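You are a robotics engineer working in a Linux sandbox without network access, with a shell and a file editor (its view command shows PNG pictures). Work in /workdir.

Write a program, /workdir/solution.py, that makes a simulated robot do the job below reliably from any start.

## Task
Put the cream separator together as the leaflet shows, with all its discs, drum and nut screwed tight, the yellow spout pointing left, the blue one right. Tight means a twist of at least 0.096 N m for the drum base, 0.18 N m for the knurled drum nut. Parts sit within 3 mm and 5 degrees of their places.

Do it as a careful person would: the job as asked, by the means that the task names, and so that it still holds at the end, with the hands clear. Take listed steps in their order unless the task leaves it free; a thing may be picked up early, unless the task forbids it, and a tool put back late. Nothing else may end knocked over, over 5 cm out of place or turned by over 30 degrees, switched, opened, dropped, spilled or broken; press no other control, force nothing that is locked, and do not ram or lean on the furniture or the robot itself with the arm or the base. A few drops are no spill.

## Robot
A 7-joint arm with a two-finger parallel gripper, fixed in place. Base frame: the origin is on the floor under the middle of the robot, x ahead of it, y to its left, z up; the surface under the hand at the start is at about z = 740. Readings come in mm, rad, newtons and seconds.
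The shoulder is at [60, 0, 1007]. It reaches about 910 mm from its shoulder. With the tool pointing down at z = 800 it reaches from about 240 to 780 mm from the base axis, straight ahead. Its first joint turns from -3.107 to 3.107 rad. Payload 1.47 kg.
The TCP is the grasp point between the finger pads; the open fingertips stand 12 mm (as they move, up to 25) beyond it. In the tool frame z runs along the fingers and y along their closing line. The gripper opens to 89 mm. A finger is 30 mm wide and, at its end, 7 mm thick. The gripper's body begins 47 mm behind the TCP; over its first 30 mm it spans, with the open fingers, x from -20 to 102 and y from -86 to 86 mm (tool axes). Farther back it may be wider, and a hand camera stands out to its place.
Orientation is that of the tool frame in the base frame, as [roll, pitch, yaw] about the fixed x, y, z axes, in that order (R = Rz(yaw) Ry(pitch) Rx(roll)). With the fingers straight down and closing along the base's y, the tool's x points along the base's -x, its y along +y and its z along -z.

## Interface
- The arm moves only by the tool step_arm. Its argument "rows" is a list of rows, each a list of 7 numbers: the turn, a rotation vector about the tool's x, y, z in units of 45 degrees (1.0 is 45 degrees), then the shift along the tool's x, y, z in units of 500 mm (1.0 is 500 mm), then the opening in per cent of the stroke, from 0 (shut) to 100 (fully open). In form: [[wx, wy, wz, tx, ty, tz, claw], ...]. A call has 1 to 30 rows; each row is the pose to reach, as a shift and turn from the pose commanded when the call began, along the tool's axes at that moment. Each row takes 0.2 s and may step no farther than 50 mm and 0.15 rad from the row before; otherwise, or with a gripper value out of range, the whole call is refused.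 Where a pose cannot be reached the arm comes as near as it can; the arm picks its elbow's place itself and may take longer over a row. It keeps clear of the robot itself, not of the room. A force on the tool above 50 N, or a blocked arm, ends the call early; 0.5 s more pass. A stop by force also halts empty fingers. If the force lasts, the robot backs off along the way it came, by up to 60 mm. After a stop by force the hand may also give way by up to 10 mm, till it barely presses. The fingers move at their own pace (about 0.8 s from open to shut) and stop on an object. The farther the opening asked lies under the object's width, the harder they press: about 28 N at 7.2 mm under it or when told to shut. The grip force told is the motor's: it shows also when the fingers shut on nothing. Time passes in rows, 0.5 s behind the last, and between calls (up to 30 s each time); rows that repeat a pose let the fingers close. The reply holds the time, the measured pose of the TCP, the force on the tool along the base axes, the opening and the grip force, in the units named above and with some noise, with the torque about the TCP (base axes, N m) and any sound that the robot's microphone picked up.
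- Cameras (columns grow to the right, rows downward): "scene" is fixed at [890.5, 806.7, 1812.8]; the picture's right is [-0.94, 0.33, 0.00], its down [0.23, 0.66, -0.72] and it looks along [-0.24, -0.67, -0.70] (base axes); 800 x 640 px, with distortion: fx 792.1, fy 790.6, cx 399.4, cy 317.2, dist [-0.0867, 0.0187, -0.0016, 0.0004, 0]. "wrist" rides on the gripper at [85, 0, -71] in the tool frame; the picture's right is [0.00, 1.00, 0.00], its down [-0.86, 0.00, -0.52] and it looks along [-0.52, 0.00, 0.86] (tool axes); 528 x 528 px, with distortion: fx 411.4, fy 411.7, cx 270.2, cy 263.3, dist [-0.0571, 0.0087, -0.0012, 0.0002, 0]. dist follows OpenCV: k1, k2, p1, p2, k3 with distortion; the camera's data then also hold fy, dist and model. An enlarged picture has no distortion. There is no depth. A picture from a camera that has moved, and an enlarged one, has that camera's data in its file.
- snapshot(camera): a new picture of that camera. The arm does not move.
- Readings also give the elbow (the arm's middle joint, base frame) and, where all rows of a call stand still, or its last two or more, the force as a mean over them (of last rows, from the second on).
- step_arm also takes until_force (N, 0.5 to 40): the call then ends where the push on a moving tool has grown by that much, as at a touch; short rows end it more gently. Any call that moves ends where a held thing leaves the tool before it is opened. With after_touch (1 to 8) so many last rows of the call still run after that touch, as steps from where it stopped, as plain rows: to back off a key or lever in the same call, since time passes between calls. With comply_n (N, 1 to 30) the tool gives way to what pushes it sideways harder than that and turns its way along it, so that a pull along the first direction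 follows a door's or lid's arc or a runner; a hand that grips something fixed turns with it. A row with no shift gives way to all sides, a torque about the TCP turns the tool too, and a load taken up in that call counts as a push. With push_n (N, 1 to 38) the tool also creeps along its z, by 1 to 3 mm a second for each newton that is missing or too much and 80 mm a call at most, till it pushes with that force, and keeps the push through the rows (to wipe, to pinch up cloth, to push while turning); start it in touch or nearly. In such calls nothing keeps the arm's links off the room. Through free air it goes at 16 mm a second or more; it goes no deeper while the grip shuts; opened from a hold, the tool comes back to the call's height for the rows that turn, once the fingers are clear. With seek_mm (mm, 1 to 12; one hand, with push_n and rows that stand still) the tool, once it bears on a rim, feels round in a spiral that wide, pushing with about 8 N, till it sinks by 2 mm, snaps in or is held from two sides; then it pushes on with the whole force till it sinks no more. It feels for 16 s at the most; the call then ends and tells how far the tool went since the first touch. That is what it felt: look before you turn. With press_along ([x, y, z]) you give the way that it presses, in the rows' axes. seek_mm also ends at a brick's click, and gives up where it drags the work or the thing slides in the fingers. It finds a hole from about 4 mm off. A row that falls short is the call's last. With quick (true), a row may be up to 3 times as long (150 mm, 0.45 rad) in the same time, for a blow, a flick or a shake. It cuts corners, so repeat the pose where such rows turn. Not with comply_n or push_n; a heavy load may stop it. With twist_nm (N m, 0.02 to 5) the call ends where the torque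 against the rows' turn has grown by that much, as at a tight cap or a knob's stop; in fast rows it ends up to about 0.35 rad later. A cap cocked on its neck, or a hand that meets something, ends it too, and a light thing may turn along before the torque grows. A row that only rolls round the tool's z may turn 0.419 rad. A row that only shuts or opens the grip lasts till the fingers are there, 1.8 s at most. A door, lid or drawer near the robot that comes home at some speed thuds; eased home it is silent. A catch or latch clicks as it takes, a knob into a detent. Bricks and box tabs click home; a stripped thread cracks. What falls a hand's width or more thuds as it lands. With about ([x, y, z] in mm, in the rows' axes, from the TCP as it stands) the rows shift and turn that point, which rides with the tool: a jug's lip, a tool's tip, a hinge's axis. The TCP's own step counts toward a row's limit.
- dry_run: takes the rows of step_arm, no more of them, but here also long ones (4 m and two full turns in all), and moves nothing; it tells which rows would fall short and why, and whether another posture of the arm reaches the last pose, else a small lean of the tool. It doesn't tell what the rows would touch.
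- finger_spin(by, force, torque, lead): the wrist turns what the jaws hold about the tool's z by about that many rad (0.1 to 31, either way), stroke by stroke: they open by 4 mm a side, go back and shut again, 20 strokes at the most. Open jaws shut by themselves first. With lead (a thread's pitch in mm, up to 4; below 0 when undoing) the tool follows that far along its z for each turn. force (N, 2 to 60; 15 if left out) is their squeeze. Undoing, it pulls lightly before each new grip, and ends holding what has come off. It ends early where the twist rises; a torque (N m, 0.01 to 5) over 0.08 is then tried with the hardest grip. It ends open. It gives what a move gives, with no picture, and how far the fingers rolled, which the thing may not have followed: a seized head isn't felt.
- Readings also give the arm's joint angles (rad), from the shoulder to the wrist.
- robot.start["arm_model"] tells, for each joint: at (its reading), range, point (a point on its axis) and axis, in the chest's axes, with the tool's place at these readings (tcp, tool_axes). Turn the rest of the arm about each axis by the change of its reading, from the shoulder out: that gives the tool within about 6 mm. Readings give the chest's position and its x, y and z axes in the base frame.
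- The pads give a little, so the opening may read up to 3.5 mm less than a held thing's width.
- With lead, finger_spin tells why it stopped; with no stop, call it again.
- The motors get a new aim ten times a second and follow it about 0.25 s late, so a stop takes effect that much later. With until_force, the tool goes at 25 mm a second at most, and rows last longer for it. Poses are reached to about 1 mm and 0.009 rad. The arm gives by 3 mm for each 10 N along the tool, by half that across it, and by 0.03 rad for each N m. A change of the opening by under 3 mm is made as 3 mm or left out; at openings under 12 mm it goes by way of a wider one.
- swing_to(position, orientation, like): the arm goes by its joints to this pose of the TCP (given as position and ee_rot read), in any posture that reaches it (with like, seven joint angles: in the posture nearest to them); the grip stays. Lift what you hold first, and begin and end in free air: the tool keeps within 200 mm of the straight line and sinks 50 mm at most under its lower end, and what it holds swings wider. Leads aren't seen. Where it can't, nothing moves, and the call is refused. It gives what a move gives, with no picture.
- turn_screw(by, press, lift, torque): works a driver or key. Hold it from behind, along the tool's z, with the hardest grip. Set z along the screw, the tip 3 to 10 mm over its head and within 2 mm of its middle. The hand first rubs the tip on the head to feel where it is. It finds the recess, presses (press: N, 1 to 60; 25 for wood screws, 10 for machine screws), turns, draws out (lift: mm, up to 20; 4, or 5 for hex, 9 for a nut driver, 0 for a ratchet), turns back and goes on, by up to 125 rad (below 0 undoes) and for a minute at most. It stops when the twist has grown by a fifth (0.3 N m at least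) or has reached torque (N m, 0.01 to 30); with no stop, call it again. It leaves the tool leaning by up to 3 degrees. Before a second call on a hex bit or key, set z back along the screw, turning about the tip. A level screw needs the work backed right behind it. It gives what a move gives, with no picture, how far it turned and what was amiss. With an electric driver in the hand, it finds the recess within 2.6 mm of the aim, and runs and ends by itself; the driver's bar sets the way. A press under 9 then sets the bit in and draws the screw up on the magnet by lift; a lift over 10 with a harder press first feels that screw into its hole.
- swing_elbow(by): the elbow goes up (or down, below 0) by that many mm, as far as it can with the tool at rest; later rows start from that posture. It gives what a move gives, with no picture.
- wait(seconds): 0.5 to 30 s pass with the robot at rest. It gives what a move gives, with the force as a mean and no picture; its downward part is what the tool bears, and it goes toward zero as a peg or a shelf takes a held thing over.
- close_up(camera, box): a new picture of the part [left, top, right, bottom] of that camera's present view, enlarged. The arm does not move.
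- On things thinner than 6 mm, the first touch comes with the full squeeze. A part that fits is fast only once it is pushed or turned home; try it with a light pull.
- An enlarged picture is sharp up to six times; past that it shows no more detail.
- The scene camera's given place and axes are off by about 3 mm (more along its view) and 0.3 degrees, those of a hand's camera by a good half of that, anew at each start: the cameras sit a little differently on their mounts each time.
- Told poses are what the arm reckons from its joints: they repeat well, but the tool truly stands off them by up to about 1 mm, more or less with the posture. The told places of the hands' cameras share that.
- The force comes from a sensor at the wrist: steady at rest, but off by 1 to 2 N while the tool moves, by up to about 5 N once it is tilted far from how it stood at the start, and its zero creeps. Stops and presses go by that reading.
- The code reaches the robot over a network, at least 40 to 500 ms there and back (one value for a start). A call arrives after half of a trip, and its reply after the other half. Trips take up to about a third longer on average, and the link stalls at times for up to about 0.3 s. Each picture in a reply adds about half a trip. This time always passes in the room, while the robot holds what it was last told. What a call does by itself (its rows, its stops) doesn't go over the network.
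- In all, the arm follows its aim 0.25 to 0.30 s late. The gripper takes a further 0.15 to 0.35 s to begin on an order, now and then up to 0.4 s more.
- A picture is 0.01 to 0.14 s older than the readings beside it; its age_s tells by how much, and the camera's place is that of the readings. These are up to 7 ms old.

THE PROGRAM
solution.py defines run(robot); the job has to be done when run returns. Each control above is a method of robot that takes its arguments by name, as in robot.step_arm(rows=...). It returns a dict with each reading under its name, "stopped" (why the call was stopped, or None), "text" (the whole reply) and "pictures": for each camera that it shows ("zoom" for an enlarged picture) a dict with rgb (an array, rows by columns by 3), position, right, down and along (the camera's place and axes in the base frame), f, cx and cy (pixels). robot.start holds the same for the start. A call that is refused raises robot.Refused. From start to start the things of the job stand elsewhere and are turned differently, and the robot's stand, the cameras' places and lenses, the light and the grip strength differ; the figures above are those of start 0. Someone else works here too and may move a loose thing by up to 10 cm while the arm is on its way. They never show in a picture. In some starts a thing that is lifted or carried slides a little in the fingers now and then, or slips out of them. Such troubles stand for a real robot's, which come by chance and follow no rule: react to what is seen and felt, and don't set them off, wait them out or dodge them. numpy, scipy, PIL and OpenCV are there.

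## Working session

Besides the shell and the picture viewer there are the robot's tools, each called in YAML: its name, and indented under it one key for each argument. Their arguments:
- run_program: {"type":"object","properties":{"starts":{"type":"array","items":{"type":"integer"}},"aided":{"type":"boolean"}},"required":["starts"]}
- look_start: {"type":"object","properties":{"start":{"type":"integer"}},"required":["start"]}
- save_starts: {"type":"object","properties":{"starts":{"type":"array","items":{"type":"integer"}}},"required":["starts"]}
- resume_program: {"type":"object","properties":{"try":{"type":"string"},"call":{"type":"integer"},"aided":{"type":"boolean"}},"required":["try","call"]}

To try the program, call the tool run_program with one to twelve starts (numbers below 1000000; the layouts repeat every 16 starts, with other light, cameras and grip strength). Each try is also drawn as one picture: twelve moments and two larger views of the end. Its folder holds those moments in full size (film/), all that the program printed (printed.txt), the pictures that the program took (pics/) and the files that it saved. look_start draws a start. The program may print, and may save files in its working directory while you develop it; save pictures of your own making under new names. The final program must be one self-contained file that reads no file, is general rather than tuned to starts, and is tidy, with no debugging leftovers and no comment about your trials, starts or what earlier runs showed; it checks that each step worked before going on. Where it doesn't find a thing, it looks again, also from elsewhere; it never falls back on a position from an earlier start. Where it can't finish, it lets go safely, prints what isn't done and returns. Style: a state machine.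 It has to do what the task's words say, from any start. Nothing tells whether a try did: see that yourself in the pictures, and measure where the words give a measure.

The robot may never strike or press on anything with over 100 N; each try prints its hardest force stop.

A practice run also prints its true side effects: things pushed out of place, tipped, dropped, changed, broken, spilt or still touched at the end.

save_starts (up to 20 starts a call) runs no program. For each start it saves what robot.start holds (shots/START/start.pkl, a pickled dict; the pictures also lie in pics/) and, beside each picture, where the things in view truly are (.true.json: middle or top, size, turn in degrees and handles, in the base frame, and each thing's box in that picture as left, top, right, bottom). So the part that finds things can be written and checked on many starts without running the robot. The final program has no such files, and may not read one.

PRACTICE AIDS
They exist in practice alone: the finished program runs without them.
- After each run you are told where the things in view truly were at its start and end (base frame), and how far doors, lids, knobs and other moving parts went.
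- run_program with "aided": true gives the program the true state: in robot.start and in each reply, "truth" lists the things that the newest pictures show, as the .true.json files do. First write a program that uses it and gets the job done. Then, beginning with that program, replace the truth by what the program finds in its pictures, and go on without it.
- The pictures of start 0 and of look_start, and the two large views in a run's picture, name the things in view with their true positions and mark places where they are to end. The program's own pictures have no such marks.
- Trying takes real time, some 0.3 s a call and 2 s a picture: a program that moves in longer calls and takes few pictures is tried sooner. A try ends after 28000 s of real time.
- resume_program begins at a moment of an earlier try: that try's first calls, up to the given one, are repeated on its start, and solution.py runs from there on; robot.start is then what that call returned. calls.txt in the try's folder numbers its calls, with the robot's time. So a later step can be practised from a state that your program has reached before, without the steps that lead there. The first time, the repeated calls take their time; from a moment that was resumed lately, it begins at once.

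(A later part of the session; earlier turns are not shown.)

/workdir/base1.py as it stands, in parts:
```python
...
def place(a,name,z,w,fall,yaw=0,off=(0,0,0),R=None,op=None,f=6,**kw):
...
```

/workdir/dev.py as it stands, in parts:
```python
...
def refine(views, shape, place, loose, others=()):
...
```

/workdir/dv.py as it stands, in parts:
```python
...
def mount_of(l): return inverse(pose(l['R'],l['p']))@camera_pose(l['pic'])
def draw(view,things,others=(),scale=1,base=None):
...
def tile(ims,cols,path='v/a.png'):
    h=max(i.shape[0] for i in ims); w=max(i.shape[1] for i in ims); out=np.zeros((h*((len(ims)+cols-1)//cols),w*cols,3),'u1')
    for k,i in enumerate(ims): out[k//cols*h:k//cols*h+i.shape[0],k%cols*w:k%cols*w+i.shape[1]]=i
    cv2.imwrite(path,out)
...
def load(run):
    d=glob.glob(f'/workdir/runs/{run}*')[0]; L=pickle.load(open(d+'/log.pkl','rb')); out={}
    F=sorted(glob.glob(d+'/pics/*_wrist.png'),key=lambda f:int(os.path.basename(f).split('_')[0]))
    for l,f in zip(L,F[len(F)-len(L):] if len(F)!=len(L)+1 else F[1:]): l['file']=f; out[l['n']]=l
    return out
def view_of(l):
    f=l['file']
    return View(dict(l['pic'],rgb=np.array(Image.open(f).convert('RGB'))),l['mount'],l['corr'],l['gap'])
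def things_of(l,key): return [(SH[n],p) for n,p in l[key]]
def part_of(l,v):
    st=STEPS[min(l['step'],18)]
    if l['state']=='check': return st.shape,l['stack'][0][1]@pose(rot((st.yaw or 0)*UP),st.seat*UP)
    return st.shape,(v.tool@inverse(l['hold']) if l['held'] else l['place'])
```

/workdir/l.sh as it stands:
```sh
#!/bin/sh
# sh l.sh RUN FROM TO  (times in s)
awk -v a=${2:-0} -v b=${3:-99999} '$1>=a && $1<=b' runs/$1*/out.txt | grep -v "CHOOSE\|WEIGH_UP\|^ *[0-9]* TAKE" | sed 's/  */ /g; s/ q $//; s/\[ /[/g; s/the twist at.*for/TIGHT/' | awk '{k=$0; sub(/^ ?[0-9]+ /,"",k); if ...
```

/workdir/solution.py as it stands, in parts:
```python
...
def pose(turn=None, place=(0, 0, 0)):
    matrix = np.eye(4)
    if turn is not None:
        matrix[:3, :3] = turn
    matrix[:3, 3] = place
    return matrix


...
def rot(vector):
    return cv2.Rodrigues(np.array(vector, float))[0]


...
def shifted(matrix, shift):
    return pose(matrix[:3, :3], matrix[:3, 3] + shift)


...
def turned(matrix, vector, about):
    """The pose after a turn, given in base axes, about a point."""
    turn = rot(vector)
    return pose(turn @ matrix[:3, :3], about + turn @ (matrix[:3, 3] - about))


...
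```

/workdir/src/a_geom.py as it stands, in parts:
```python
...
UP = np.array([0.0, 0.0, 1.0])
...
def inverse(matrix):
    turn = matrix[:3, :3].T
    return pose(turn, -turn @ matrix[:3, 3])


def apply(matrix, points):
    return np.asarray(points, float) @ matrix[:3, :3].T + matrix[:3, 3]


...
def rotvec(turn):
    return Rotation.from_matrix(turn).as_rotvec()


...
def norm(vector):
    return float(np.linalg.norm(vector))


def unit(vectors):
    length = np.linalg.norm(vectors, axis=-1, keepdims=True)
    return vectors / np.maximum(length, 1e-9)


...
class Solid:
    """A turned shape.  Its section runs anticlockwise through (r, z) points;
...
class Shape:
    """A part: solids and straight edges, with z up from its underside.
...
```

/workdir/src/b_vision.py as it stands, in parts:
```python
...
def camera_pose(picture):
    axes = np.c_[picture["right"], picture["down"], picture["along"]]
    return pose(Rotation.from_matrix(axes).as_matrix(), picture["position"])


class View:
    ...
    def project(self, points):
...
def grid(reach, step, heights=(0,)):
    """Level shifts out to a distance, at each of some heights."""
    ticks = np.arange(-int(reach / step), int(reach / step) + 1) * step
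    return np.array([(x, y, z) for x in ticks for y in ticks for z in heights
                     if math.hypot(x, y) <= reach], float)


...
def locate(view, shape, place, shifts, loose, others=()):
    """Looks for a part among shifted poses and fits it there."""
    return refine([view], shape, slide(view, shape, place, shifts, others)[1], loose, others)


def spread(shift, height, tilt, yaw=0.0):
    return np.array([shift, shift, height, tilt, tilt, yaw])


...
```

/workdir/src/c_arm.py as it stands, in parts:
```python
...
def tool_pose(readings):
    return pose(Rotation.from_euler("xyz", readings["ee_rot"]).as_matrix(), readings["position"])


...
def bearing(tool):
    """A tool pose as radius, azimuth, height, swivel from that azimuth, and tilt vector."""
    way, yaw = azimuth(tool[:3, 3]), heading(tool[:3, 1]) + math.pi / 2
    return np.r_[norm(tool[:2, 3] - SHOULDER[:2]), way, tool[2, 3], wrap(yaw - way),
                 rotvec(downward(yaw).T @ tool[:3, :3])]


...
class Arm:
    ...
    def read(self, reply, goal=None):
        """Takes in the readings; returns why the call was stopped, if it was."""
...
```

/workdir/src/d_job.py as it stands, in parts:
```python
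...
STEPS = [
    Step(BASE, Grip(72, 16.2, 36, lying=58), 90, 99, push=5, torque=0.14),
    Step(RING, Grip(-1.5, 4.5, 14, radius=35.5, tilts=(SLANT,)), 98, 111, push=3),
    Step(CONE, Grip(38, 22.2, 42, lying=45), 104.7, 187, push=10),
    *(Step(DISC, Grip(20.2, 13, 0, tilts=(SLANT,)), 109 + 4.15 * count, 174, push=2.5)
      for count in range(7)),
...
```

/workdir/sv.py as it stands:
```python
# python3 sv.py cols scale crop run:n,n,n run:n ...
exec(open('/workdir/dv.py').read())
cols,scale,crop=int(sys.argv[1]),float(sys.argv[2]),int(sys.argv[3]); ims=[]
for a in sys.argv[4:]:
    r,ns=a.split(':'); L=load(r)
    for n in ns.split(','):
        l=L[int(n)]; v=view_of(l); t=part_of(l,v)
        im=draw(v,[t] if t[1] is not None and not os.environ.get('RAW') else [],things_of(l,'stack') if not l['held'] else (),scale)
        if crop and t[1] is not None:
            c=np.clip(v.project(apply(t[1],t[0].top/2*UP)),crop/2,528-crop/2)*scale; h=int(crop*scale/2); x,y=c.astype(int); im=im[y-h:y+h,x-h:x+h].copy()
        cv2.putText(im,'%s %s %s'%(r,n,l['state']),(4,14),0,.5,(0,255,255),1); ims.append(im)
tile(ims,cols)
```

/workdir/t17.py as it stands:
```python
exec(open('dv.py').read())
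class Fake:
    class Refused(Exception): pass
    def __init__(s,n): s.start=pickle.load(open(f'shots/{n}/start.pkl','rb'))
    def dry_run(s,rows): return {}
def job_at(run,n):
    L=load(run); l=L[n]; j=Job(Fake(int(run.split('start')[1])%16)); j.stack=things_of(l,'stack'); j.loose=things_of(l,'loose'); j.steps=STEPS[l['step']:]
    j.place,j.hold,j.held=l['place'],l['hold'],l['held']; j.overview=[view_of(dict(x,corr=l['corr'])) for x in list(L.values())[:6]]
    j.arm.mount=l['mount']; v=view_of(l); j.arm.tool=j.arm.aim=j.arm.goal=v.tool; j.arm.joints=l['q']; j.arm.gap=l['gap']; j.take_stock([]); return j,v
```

```bash
cd /workdir && for r in 021_start1 021_start0; do grep -n "CHECK steel" -A12 runs/$r/out.txt | grep -v "housing s\|shift" | head -14 | cut -d- -f2- | sed 's/  */ /g' | cut -c1-110; echo; done;  sh l.sh 021_start0 341 440 120 | grep -v "housing s\|shift\|grip\|lower free" | cut -c1-100 | head -30
```

```text
130: 332 CHECK steel disc #165 q 
 337 fit #168 disc s0.40 v0.84 d[ 0.9 -1.3 -0.8] lean 0.4 rot 0.4 true [ 3.2 0.1 39.8] tilt 30
 337 fit #168 disc s0.40 v0.84 d[ 1.7 -3. 1.7] lean 1.0 rot 1.0 true [ 2.5 2. 37.2] tilt 30
 341 fit #171 disc s0.42 v0.83 d[ 1.5 -0.1 -1.2] lean 0.5 rot 0.5 true [ 2.6 -1.2 40.2] tilt 30
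 341 fit #171 disc s0.40 v0.83 d[2.4 0.2 0.3] lean 0.7 rot 0.7 true [ 1.6 -1.5 38.6] tilt 30
 349 fit #175 disc s0.44 v0.83 d[-0.8 -0.9 -1.1] lean 0.5 rot 0.5 true [ 5. -0.3 40. ] tilt 30
 349 fit #175 disc s0.37 v0.85 d[-6.1 -4.2 8.3] lean 1.7 rot 1.7 true [ 9.9 3.1 30.7] tilt 30
-
164: 385 CHECK steel disc #200 q 
 390 fit #203 disc s0.29 v0.84 d[ 0.6 -1.4 -0.7] lean 0.1 rot 0.1 true [ 3.5 0.2 39.6] tilt 27
 390 fit #203 disc s0.41 v0.84 d[ 1.2 -2.7 0.9] lean 1.5 rot 1.5 true [ 2.8 1.7 38. ] tilt 27
 395 fit #206 disc s0.43 v0.82 d[ 1.5 -0.1 -1.5] lean 0.7 rot 0.7 true [ 2.5 -1.2 40.4] tilt 27
 395 fit #206 disc s0.43 v0.81 d[ 2.1 -0. 0.1] lean 2.1 rot 2.1 true [ 1.7 -1.5 38.9] tilt 27
 403 fit #210 disc s0.41 v0.84 d[-1. -0.7 -1.1] lean 0.4 rot 0.4 true [ 5.2 -0.5 40. ] tilt 27

222: 475 CHECK steel disc #242 q 
 480 fit #245 disc s0.39 v0.83 d[ 0.5 -1.9 -1.5] lean 0.6 rot 0.6 true [-1.9 -2.5 39.6] tilt 27
 480 fit #245 disc s0.37 v0.84 d[ 1.2 -4.5 2.2] lean 1.9 rot 1.9 true [-2.6 -0.3 36. ] tilt 27
 485 fit #248 disc s0.40 v0.83 d[ 1.4 -0.1 -1.9] lean 0.5 rot 0.5 true [-2.9 -4.3 40. ] tilt 27
 485 fit #248 disc s0.41 v0.70 d[1.8 0.1 1. ] lean 6.1 rot 6.1 true [-4.3 -4.2 37.2] tilt 27
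 493 fit #252 disc s0.41 v0.83 d[-1.3 -1.2 -1. ] lean 0.5 rot 0.5 true [ 0.1 -3.2 39.1] tilt 27
 493 fit #252 disc s0.36 v0.82 d[-3.7 -1.4 4.2] lean 3.5 rot 3.5 true [ 2.8 -2.4 33.9] tilt 27
-
256: 532 CHECK steel disc #277 q 
 538 fit #280 disc s0.43 v0.82 d[ 0.4 -0.8 0.4] lean 0.6 rot 0.6 true [-1.8 -0.5 -0.3] tilt 0
 538 fit #280 disc s0.87 v0.84 d[ 1.3 -1.5 5.2] lean 0.4 rot 0.4 true [-2.6 0.1 -1.1] tilt 0
 538 PRESS steel disc #280 q 
 550 lower TOUCH z 121.7 F [-0.5 0.4 -0.1]
263: 553 CHECK steel disc #285 q 

 341 fit #155 ring s0.86 v1.00 d[-1.2 1.5 1.2] lean 7.8 rot 3.2 true [-2.3 -2.1 1.5] tilt 8
 341 fit #155 ring s0.85 v1.00 d[-1.2 1.5 1.2] lean 7.8 rot 3.3 true [-2.3 -2.1 1.5] tilt 8
 344 fit #158 ring s0.84 v0.64 d[-0.3 -0.1 -0.2] lean 7.6 rot 0.6 true [-2. -2. 1.7] tilt 8
 348 fit #161 ring s0.76 v0.68 d[0.4 -0.4 -0.1] lean 8.0 rot 0.5 true [-2.4 -1.6 1.9] tilt 8
 348 fit #161 ring s0.76 v0.68 d[0.4 -0.4 -0.2] lean 7.9 rot 0.4 true [-2.4 -1.6 1.9] tilt 8
 352 fit #164 ring s0.57 v0.59 d[0.7 0.1 0.2] lean 7.9 rot 1.1 true [-2.2 -2.1 2.5] tilt 7
 352 fit #164 ring s0.76 v0.58 d[0.8 -0.1 1.4] lean 6.8 rot 1.8 true [-2.2 -2. 1.2] tilt 7
 352 PUT_ON rubber ring #164
 357 fit #167 ring s0.77 v0.59 d[-0. -0. 0.2] lean 0.3 rot 0.2 true [-2.1 -1.5 1.6] tilt 1
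 366 lower TOUCH z 107.1 F [-1. 0.1 0.3]
 370 CHECK rubber ring #173
 374 fit #176 ring s0.53 v0.69 d[-0.1 1. -0.5] lean 0.3 rot 0.3 true [-2.2 -0.4 3.4] tilt 5
 374 fit #176 ring s0.68 v0.84 d[-1. 3.1 2.6] lean 2.1 rot 2.1 true [-1.3 -2.6 0.3] tilt 5
 374 APPROACH rubber ring #176
 374 !! Setback the hand finds no room to take it
 374 RECOVER rubber ring #176 q [1.6 -0.7 -1.7 1.6 -0.7 1.8 -0.1]
 379 CHECK rubber ring #178
 384 fit #181 ring s0.61 v0.75 d[0. 0.6 -0.4] lean 0.3 rot 0.3 true [-2.4 0. 3.3] tilt 5
 384 fit #181 ring s0.75 v0.84 d[-0.9 3.3 2.3] lean 1.5 rot 1.5 true [-1.4 -2.8 0.6] tilt 5
 384 APPROACH rubber ring #181
 384 !! Setback the hand finds no room to take it
 384 RECOVER rubber ring #181 q [1.6 -0.7 -1.9 1.5 -0.5 1.8 0.4]
 388 CHECK rubber ring #183
 392 fit #186 ring s0.58 v0.73 d[0.1 0.6 -0.5] lean 0.4 rot 0.4 true [-2.4 -0. 3.3] tilt 5
 392 fit #186 ring s0.75 v0.83 d[-0.7 3.3 2.2] lean 1.6 rot 1.6 true [-1.6 -2.8 0.6] tilt 5
 392 APPROACH rubber ring #186
 392 !! Setback the hand finds no room to take it
 392 RECOVER rubber ring #186 q [1.6 -0.7 -1.9 1.5 -0.5 1.8 0.4]
 397 CHECK rubber ring #188
 400 fit #191 ring s0.60 v0.78 d[-0.1 0.6 -0.7] lean 0.4 rot 0.4 true [-2.2 0. 3.5] tilt 5
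```

```bash
cd /workdir && RAW=1 python3 sv.py 4 1.4 230 021_start1:168,171,175,203 021_start0:245,176,181,167
```

```text
(no output)
```

View /workdir/v/a.png

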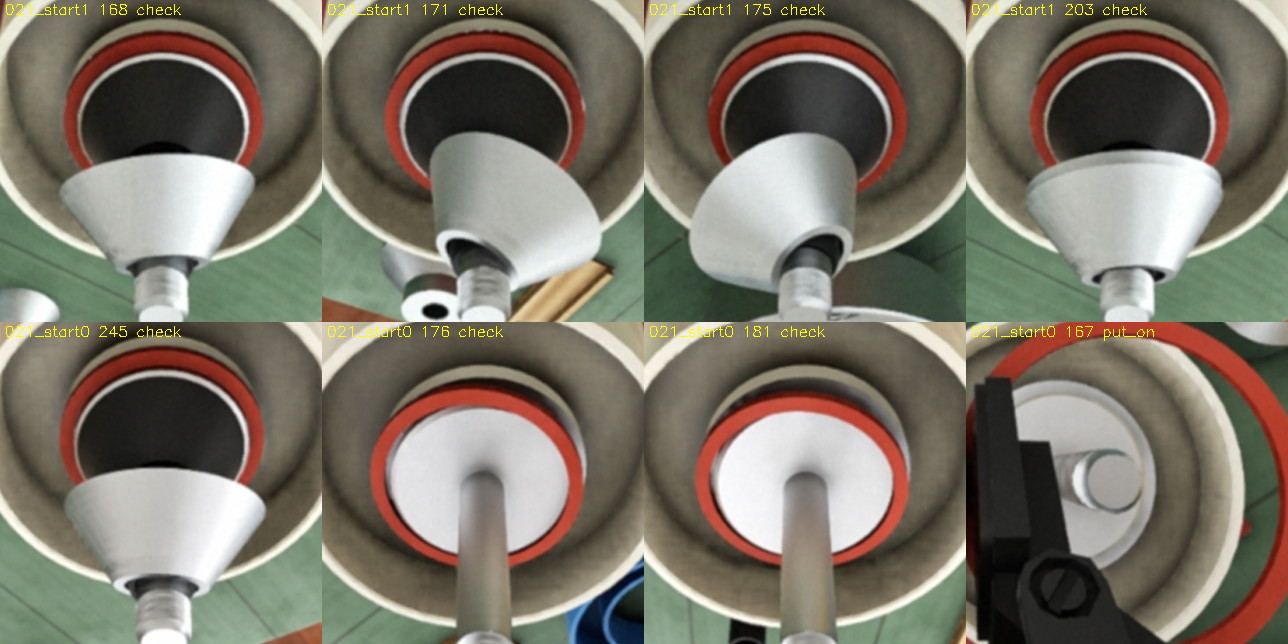

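```bash
cd /workdir
cat > t20.py <<'EOF'
exec(open('t17.py').read())
runs=['021_start0','021_start1','021_start5','019_start6','019_start9','018_start5']
data=[]
for r in runs:
    for n,l in load(r).items():
        T=[x for x in l['truth'] or [] if x['name']=='rubber ring']
        if l['step']==1 and T and l['state'] in('approach','take','weigh_up','put_on','check'): data.append((r,n,l,view_of(l),T[0]))
for a,b,h in [(33,38,4),(32.7,37.5,4),(32.9,37.4,4),(32.6,37.3,4)]:
    R=Shape('r',[Solid([(a,0,1),(b,0,1),(b,h,1),(a,h,1)],'red')],[]); out={}
    for r,n,l,v,T in data:
        p=part_of(l,v)[1]; oth=things_of(l,'stack')
        for k in range(2): f=refine([v],R,p,spread(2,3,.08),oth); p=f.place
        e=np.array(T['centre'])-apply(p,2*UP); s=unit(p[:3,3]-v.eye)
        out.setdefault(l['state'],[]).append([e@s,norm(e-s*(e@s)),f.support])
    print(a,b,{k:np.round(np.median(x,0),2).tolist() for k,x in out.items()})
print(data[0][4])
EOF
python3 t20.py; RAW=1 python3 sv.py 4 0.6 0 021_start0:133,139,142,167,49,71,86,89
```

```text
33 38 {'approach': [-2.61, 1.09, 0.82], 'take': [-2.11, 1.09, 0.81], 'weigh_up': [-2.81, 1.59, 0.73], 'put_on': [-1.96, 1.03, 0.77], 'check': [-1.89, 1.86, 0.72]}
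32.7 37.5 {'approach': [-0.36, 1.09, 0.82], 'take': [-0.44, 1.11, 0.81], 'weigh_up': [-1.02, 2.04, 0.7], 'put_on': [-0.5, 1.01, 0.8], 'check': [-0.01, 1.9, 0.71]}
32.9 37.4 {'approach': [-0.39, 1.04, 0.74], 'take': [-0.87, 1.0, 0.74], 'weigh_up': [-1.2, 2.2, 0.67], 'put_on': [-0.22, 1.22, 0.81], 'check': [-0.27, 1.86, 0.67]}
32.6 37.3 {'approach': [0.36, 1.08, 0.81], 'take': [-0.43, 1.2, 0.82], 'weigh_up': [-0.94, 2.13, 0.69], 'put_on': [-0.05, 1.05, 0.81], 'check': [0.58, 1.97, 0.7]}
{'name': 'rubber ring', 'centre': [193.0, -267.0, 752.0], 'size': [76.0, 76.0, 4.0], 'yaw': -135.0, 'tilt': 0, 'foot_top_z': [750.0, 754.0]}
```

View /workdir/v/a.png

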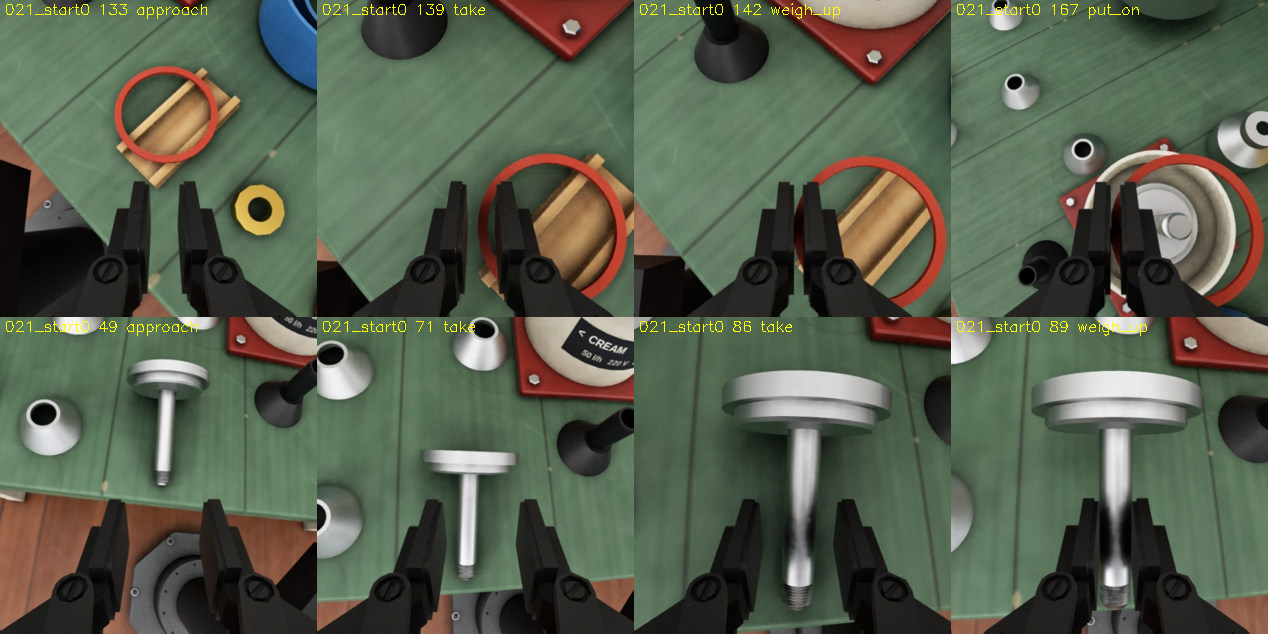

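```bash
cd /workdir && cat > t21.py <<'EOF'
# python3 t21.py cols scale crop run:n,n : refit and draw
exec(open('t17.py').read())
cols,scale,crop=int(sys.argv[1]),float(sys.argv[2]),int(sys.argv[3]); ims=[]
for a in sys.argv[4:]:
    r,ns=a.split(':'); L=load(r)
    for n in ns.split(','):
        l=L[int(n)]; v=view_of(l); sh,p=part_of(l,v); oth=things_of(l,'stack') if not l['held'] else ()
        f=locate(v,sh,p,grid(4,.5),spread(3,2,.03,.1*sh.keyed),oth); f=refine([v],sh,f.place,spread(3,2,.03,.1*sh.keyed),oth)
        im=draw(v,[f.thing],oth,scale)
        c=np.clip(v.project(apply(f.place,sh.top/2*UP)),crop/2,528-crop/2)*scale; h=int(crop*scale/2); x,y=c.astype(int); im=im[y-h:y+h,x-h:x+h].copy()
        cv2.putText(im,'%s %s s%.2f %s'%(r,n,f.support,np.round(f.place[:3,3]-p[:3,3],1)),(4,14),0,.5,(0,255,255),1); ims.append(im)
tile(ims,cols)
EOF
python3 t21.py 2 2 330 021_start0:71,86
```

```text
(no output)
```

View /workdir/v/a.png

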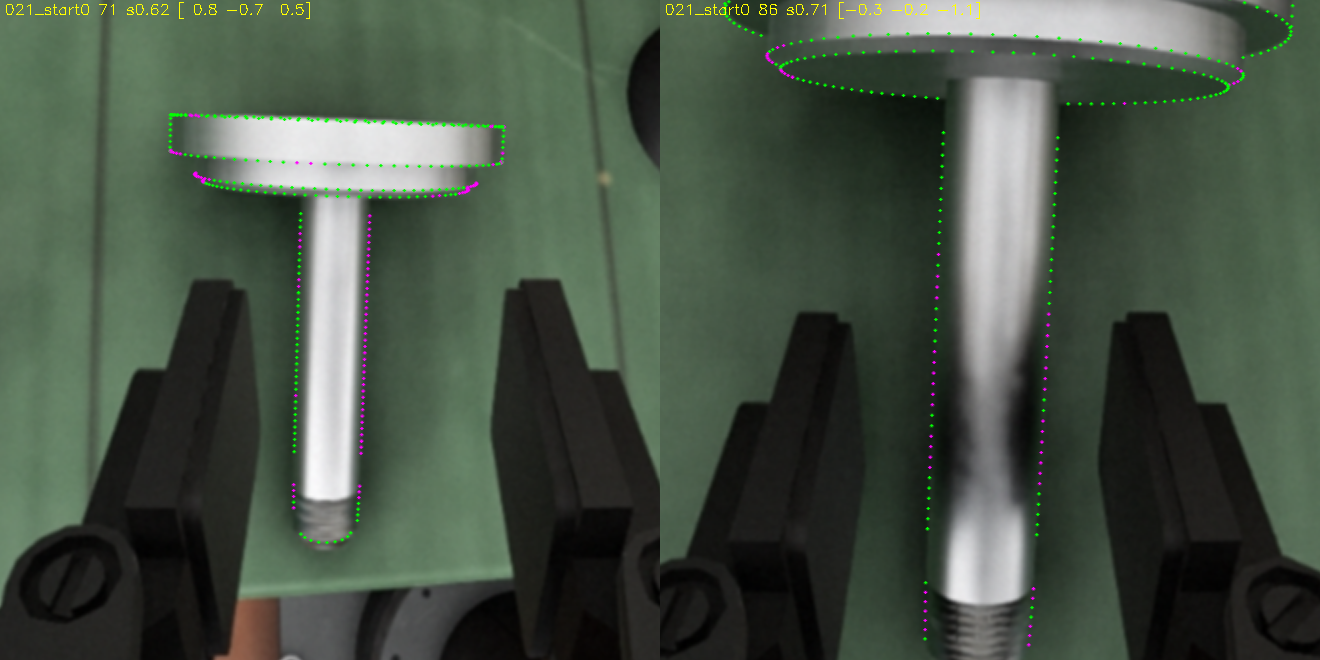

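```bash
cd /workdir && awk '$1>=503 && $1<=512' runs/021_start5/res.txt; grep calib runs/021_start5/out.txt; python3 - <<'EOF'
exec(open('dv.py').read())
L=load('021_start5')
for n in (498,501,504,514,517,533):
    l=L[n]; print(n,[(t['name'],t['centre'],t['tilt']) for t in l['truth'] if 'float' in t['name']], bearing(view_of(l).tool))
EOF
python3 sv.py 3 1.4 300 021_start5:504,514,517
```

```text
503 22 [] [1.44, 0.38, -0.84] [-2.0, -0.0, -2.0]
505 2 [] [0.43, 0.16, -0.87] [-0.0, 2.0, -2.0]
506 2 [] [0.43, 0.16, -0.87] [-0.0, 2.0, -2.0]
507 8 ['until_force'] [0.53, -0.04, -1.07] [-0.0, 2.0, -2.0]
508 2 [] [0.63, -0.04, -0.57] [-0.0, 2.0, -2.0]
509 8 ['until_force'] [0.63, 0.16, 0.23] [-0.0, 2.0, -2.0]
510 3 [] [0.53, 0.13, 0.09] [-0.0, 2.0, -1.0]
511 6 [] [0.33, -0.07, 0.09] [-0.0, -1.0, -1.0]
   67    calib rim 851.7 [1.2 0.  2. ] [ 0.4  0.8 -0.7] housing [498.5 -10.1 740.3] yaw -0.1
498 [('float chamber', [499.0, -11.0, 948.0], 0), ('float', [298.0, -374.0, 754.0], 0)] [445.12  -1.   777.55  -0.04   0.    -0.    -0.  ]
501 [('float chamber', [499.0, -11.0, 948.0], 0), ('float', [299.0, -375.0, 785.0], 0)] [445.89  -1.   808.56  -0.04   0.     0.     0.  ]
504 [('float chamber', [499.0, -11.0, 948.0], 0), ('float', [501.0, -11.0, 1003.0], 0)] [ 441.88   -0.03 1027.22    0.03    0.      0.01    0.  ]
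514 [('float chamber', [499.0, -11.0, 948.0], 0), ('float', [501.0, -13.0, 953.0], 0)] [ 469.93   -0.03 1071.31    0.      0.     -0.35   -0.  ]
517 [('float chamber', [499.0, -11.0, 948.0], 0), ('float', [501.0, -13.0, 953.0], 0)] [ 447.03    0.05 1071.46    1.33    0.     -0.36   -0.  ]
533 [('float chamber', [499.0, -11.0, 948.0], 0), ('float', [501.0, -13.0, 953.0], 0)] [ 390.59    0.27 1249.15    1.81   -0.01   -0.35    0.  ]
```

View /workdir/v/a.png

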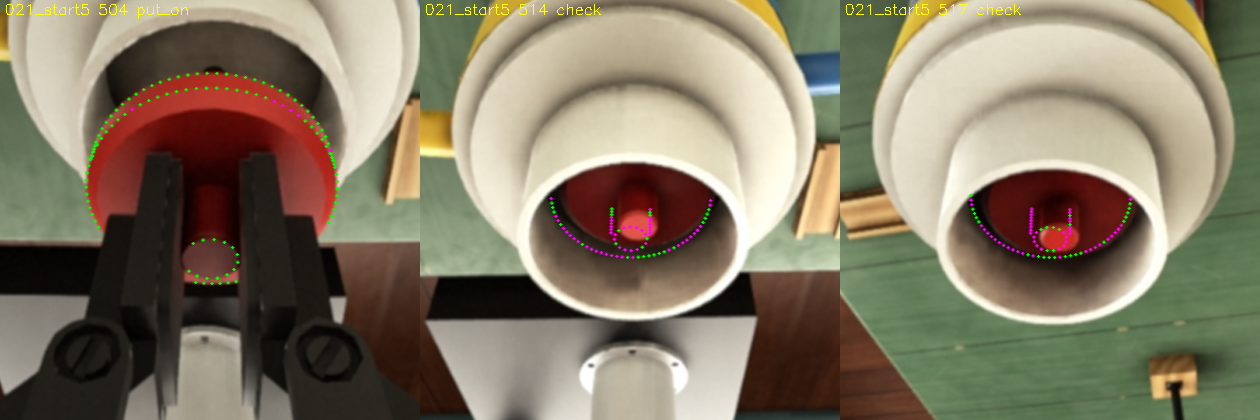

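```bash
cd /workdir && python3 - <<'EOF'
exec(open('dv.py').read())
L=load('021_start5')
R={int(x.split()[0]):x for x in open('runs/021_start5/res.txt')}
for n,l in L.items():
    if l['state']=='put_on':
        v=view_of(l); p=v.tool@inverse(l['hold']); print(n,STEPS[l['step']].shape.name,p[:2,3]-l['stack'][0][1][:2,3],R[n-1].split('] ',1)[1].strip())
print(L[504]['mount'],L[504]['pic'])
EOF
```

```text
62 drum base [ 0.78 -0.89] [0.4, 0.04, 0.06] [0.0, 0.0, 4.0]
93 rubber ring [-0.57  0.24] [-0.07, 0.15, 0.35] [2.0, -1.0, 2.0]
118 disc cone [ 0.69 -1.11] [-0.0, 0.85, 0.65] [-8.0, -1.0, 5.0]
148 steel disc [-0.23 -1.02] [0.33, -0.17, 0.11] [1.0, 3.0, 3.0]
175 steel disc [-1.57 -0.74] [-1.35, 0.12, 0.24] [-0.0, -3.0, 1.0]
201 steel disc [-0.83 -1.11] [-0.41, -0.58, 0.13] [3.0, -1.0, -4.0]
227 steel disc [-0.96 -1.2 ] [-0.52, -0.51, -0.06] [4.0, -5.0, 2.0]
253 steel disc [-0.26 -0.08] [0.49, 0.9, 1.03] [-2.0, 3.0, 2.0]
280 steel disc [-0.05 -1.34] [0.43, -0.3, -0.43] [-2.0, 4.0, -2.0]
305 steel disc [-0.88 -0.87] [-0.34, 0.01, -0.61] [1.0, 2.0, 0.0]
333 brass disc [ 0.44 -1.28] [0.21, 0.02, -0.23] [-0.0, 3.0, 3.0]
358 drum cover [-0.02 -1.56] [-0.44, 0.05, 0.14] [1.0, 3.0, 3.0]
383 drum nut [ 0.49 -1.07] [-0.37, 0.0, 0.78] [2.0, -5.0, 2.0]
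415 blue spout [-1.19 -1.76] [-0.97, -0.63, 0.05] [-3.0, 2.0, 0.0]
442 yellow spout [1.05 0.85] [0.49, 0.33, -0.22] [3.0, 1.0, 1.0]
469 float chamber [-0.24 -1.52] [-0.77, -0.3, 0.61] [6.0, 0.0, 0.0]
504 float [ 2.08 -1.16] [1.44, 0.38, -0.84] [-2.0, -0.0, -2.0]
599 bowl [ 0.15 -2.13] [-0.91, -0.11, -0.28] [-4.0, -1.0, -7.0]
632 milk tap [ 1.25 -1.62] [0.41, -0.68, 0.2] [-1.0, -2.0, -3.0]
[[ -0.    -0.86  -0.52  84.76]
 [  1.    -0.     0.    -0.88]
 [ -0.    -0.52   0.86 -70.07]
 [  0.     0.     0.     1.  ]] {'position': array([ 585.8,  -11.6, 1098.1]), 'right': array([-0., -1., -0.]), 'down': array([-0.86, -0.  ,  0.51]), 'along': array([-0.51,  0.  , -0.86]), 'f': 411.4, 'cx': 270.2, 'cy': 263.3, 'fy': 411.7, 'dist': array([-0.06,  0.01, -0.  ,  0.  ,  0.  ]), 'model': 'radial', 'age_s': 0.026}
```

```bash
cd /workdir && python3 - <<'EOF'
exec(open('dv.py').read())
for n in (0,1,6):
    s=pickle.load(open(f'shots/{n}/start.pkl','rb')); M=inverse(tool_pose(s))@camera_pose(s['pictures']['wrist']); print(n,'start',M[:3,3],s['position'],s['ee_rot'],s['pictures']['wrist']['position'])
    for l in pickle.load(open(f'runs/017_start{n}/log.pkl','rb'))[:4]:
        m=mount_of(l); print('   ',m[:3,3],1000*rotvec(M[:3,:3].T@m[:3,:3]))
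for r in ('021_start0','021_start1','021_start5','019_start6'): print(r,list(load(r).values())[0]['mount'][:3,3])
EOF
grep -n "snapshot" -A6 runs/016_start5/calls.txt | head -0; ls runs/021_start5 | head -20; ls runs/021_start5/pics | head -4; cat runs/021_start5/pics/000_wrist.json | tr -d '\n ' | cut -c1-600
```

```text
0 start [ 85.     0.69 -69.7 ] [391.7, -14.3, 1062.9] [3.138, 0.0, -3.14] [ 306.7  -14.  1132.6]
    [ 84.52  -0.5  -70.47] [-1.31 -1.76 -1.97]
    [ 84.53  -0.6  -70.28] [-1.   -2.05 -1.12]
    [ 84.84  -0.56 -70.23] [ 0.96 -2.6  -0.81]
    [ 84.83  -0.37 -70.21] [ 2.03 -0.69  0.48]
1 start [ 85.64  -0.32 -69.83] [266.4, -378.3, 1121.2] [3.14, -0.002, 3.14] [ 180.9 -378.6 1191.2]
    [ 84.75   0.61 -70.17] [-1.21 -2.02  0.06]
    [ 84.81   0.97 -70.63] [ 0.35 -2.69 -0.14]
    [ 84.2    0.42 -70.57] [ 0.28 -2.89  0.2 ]
    [ 84.44   0.43 -70.54] [ 0.08 -2.67  0.45]
6 start [ 84.9   -0.78 -70.3 ] [365.1, -341.5, 1110.2] [-3.141, 0.0, -3.142] [ 280.2 -342.2 1180.5]
    [ 85.28  -0.3  -69.83] [-3.03 -1.99 -0.46]
    [ 84.95   0.14 -69.9 ] [-2.48 -3.36 -0.79]
    [ 84.68   0.53 -70.07] [ 0.67 -4.1  -0.53]
    [ 84.99   0.45 -70.06] [-1.08 -3.79 -0.57]
021_start0 [ 85.     0.69 -69.7 ]
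021_start1 [ 85.64  -0.32 -69.83]
021_start5 [ 84.76  -0.88 -70.07]
019_start6 [ 84.9   -0.78 -70.3 ]
calls.txt
film
film.png
log.pkl
out.txt
pics
printed.txt
res.txt
solution.py
000_scene.json
000_scene.png
000_wrist.json
000_wrist.png
{"position":[305.0,32.0,1190.4],"right":[0.0005,1.0,0.0003],"down":[0.8551,-0.0006,0.5185],"along":[0.5185,-0.0,-0.8551],"f":411.4,"cx":270.2,"cy":263.3,"fy":411.7,"dist":[-0.0571,0.0087,-0.0012,0.0002,0],"model":"radial","age_s":0.032}
```

```bash
cd /workdir && python3 - <<'EOF'
exec(open('dv.py').read())
for n in (0,1,6,9):
    s=pickle.load(open(f'shots/{n}/start.pkl','rb'))
    D=[(tool_pose(s),camera_pose(s['pictures']['wrist']))]+[(pose(l['R'],l['p']),camera_pose(l['pic'])) for l in pickle.load(open(f'runs/017_start{n}/log.pkl','rb'))]
    M0=inverse(D[0][0])@D[0][1]
    def err(x):
        o=[]
        for T,C in D:
            c=shifted(turned(T,x[9:12]/1000,T[:3,3]),x[6:9])@M0@pose(rot(x[3:6]/1000),x[:3]); o+=[*(c[:3,3]-C[:3,3]),*200*rotvec(c[:3,:3]@C[:3,:3].T)]
        return np.r_[o,x*0.02]
    r=least_squares(err,np.zeros(12)); e=r.fun[:-12].reshape(-1,6)
    print(n,'mount',(M0@pose(None,r.x[:3]))[:3,3],'delta',r.x[6:9],'omega',r.x[9:],'res mm',e[:,:3].std().round(2),'mrad',(5*e[:,3:].std()).round(2))
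EOF
grep -n "l\['R'\]\|R=" exp/*017* runs/017_start0/solution.py 2>/dev/null | head -5
```

```text
0 mount [ 85.51   0.06 -71.48] delta [ 0.48  0.62 -1.53] omega [ 1.23 -0.58 -0.39] res mm 0.14 mrad 0.64
1 mount [ 85.37   0.29 -71.26] delta [-0.32 -0.21 -1.21] omega [ 0.81 -0.32  2.18] res mm 0.15 mrad 0.36
6 mount [ 85.04  -0.07 -70.6 ] delta [ 0.15 -0.34 -0.45] omega [1.72 0.48 1.69] res mm 0.12 mrad 0.63
9 mount [ 85.26  -0.14 -71.37] delta [ 0.41  0.69 -1.28] omega [ 0.53  1.23 -0.83] res mm 0.16 mrad 0.45
runs/017_start0/solution.py:9:    R=np.array([[c,s,0],[s,-c,0],[0,0,-1.0]])
runs/017_start0/solution.py:15:        s.last=r; s.p=np.array(r['position'],float); s.R=Rot.from_euler('xyz',r['ee_rot']).as_matrix(); s.q=np.array(r['joint angles']); s.F=np.array(r['contact_force']); s.gap=r['finger_gap']
runs/017_start0/solution.py:20:    def go(s,p,R=None,g=None,step=40,hold=0,**kw):
runs/017_start0/solution.py:21:        R=s.R if R is None else R
runs/017_start0/solution.py:33:        pic=r['pictures'][cam]; s.log.append(dict(tag=tag,pic=pic,p=s.p.copy(),R=s.R.copy(),gap=s.gap)); return pic
```

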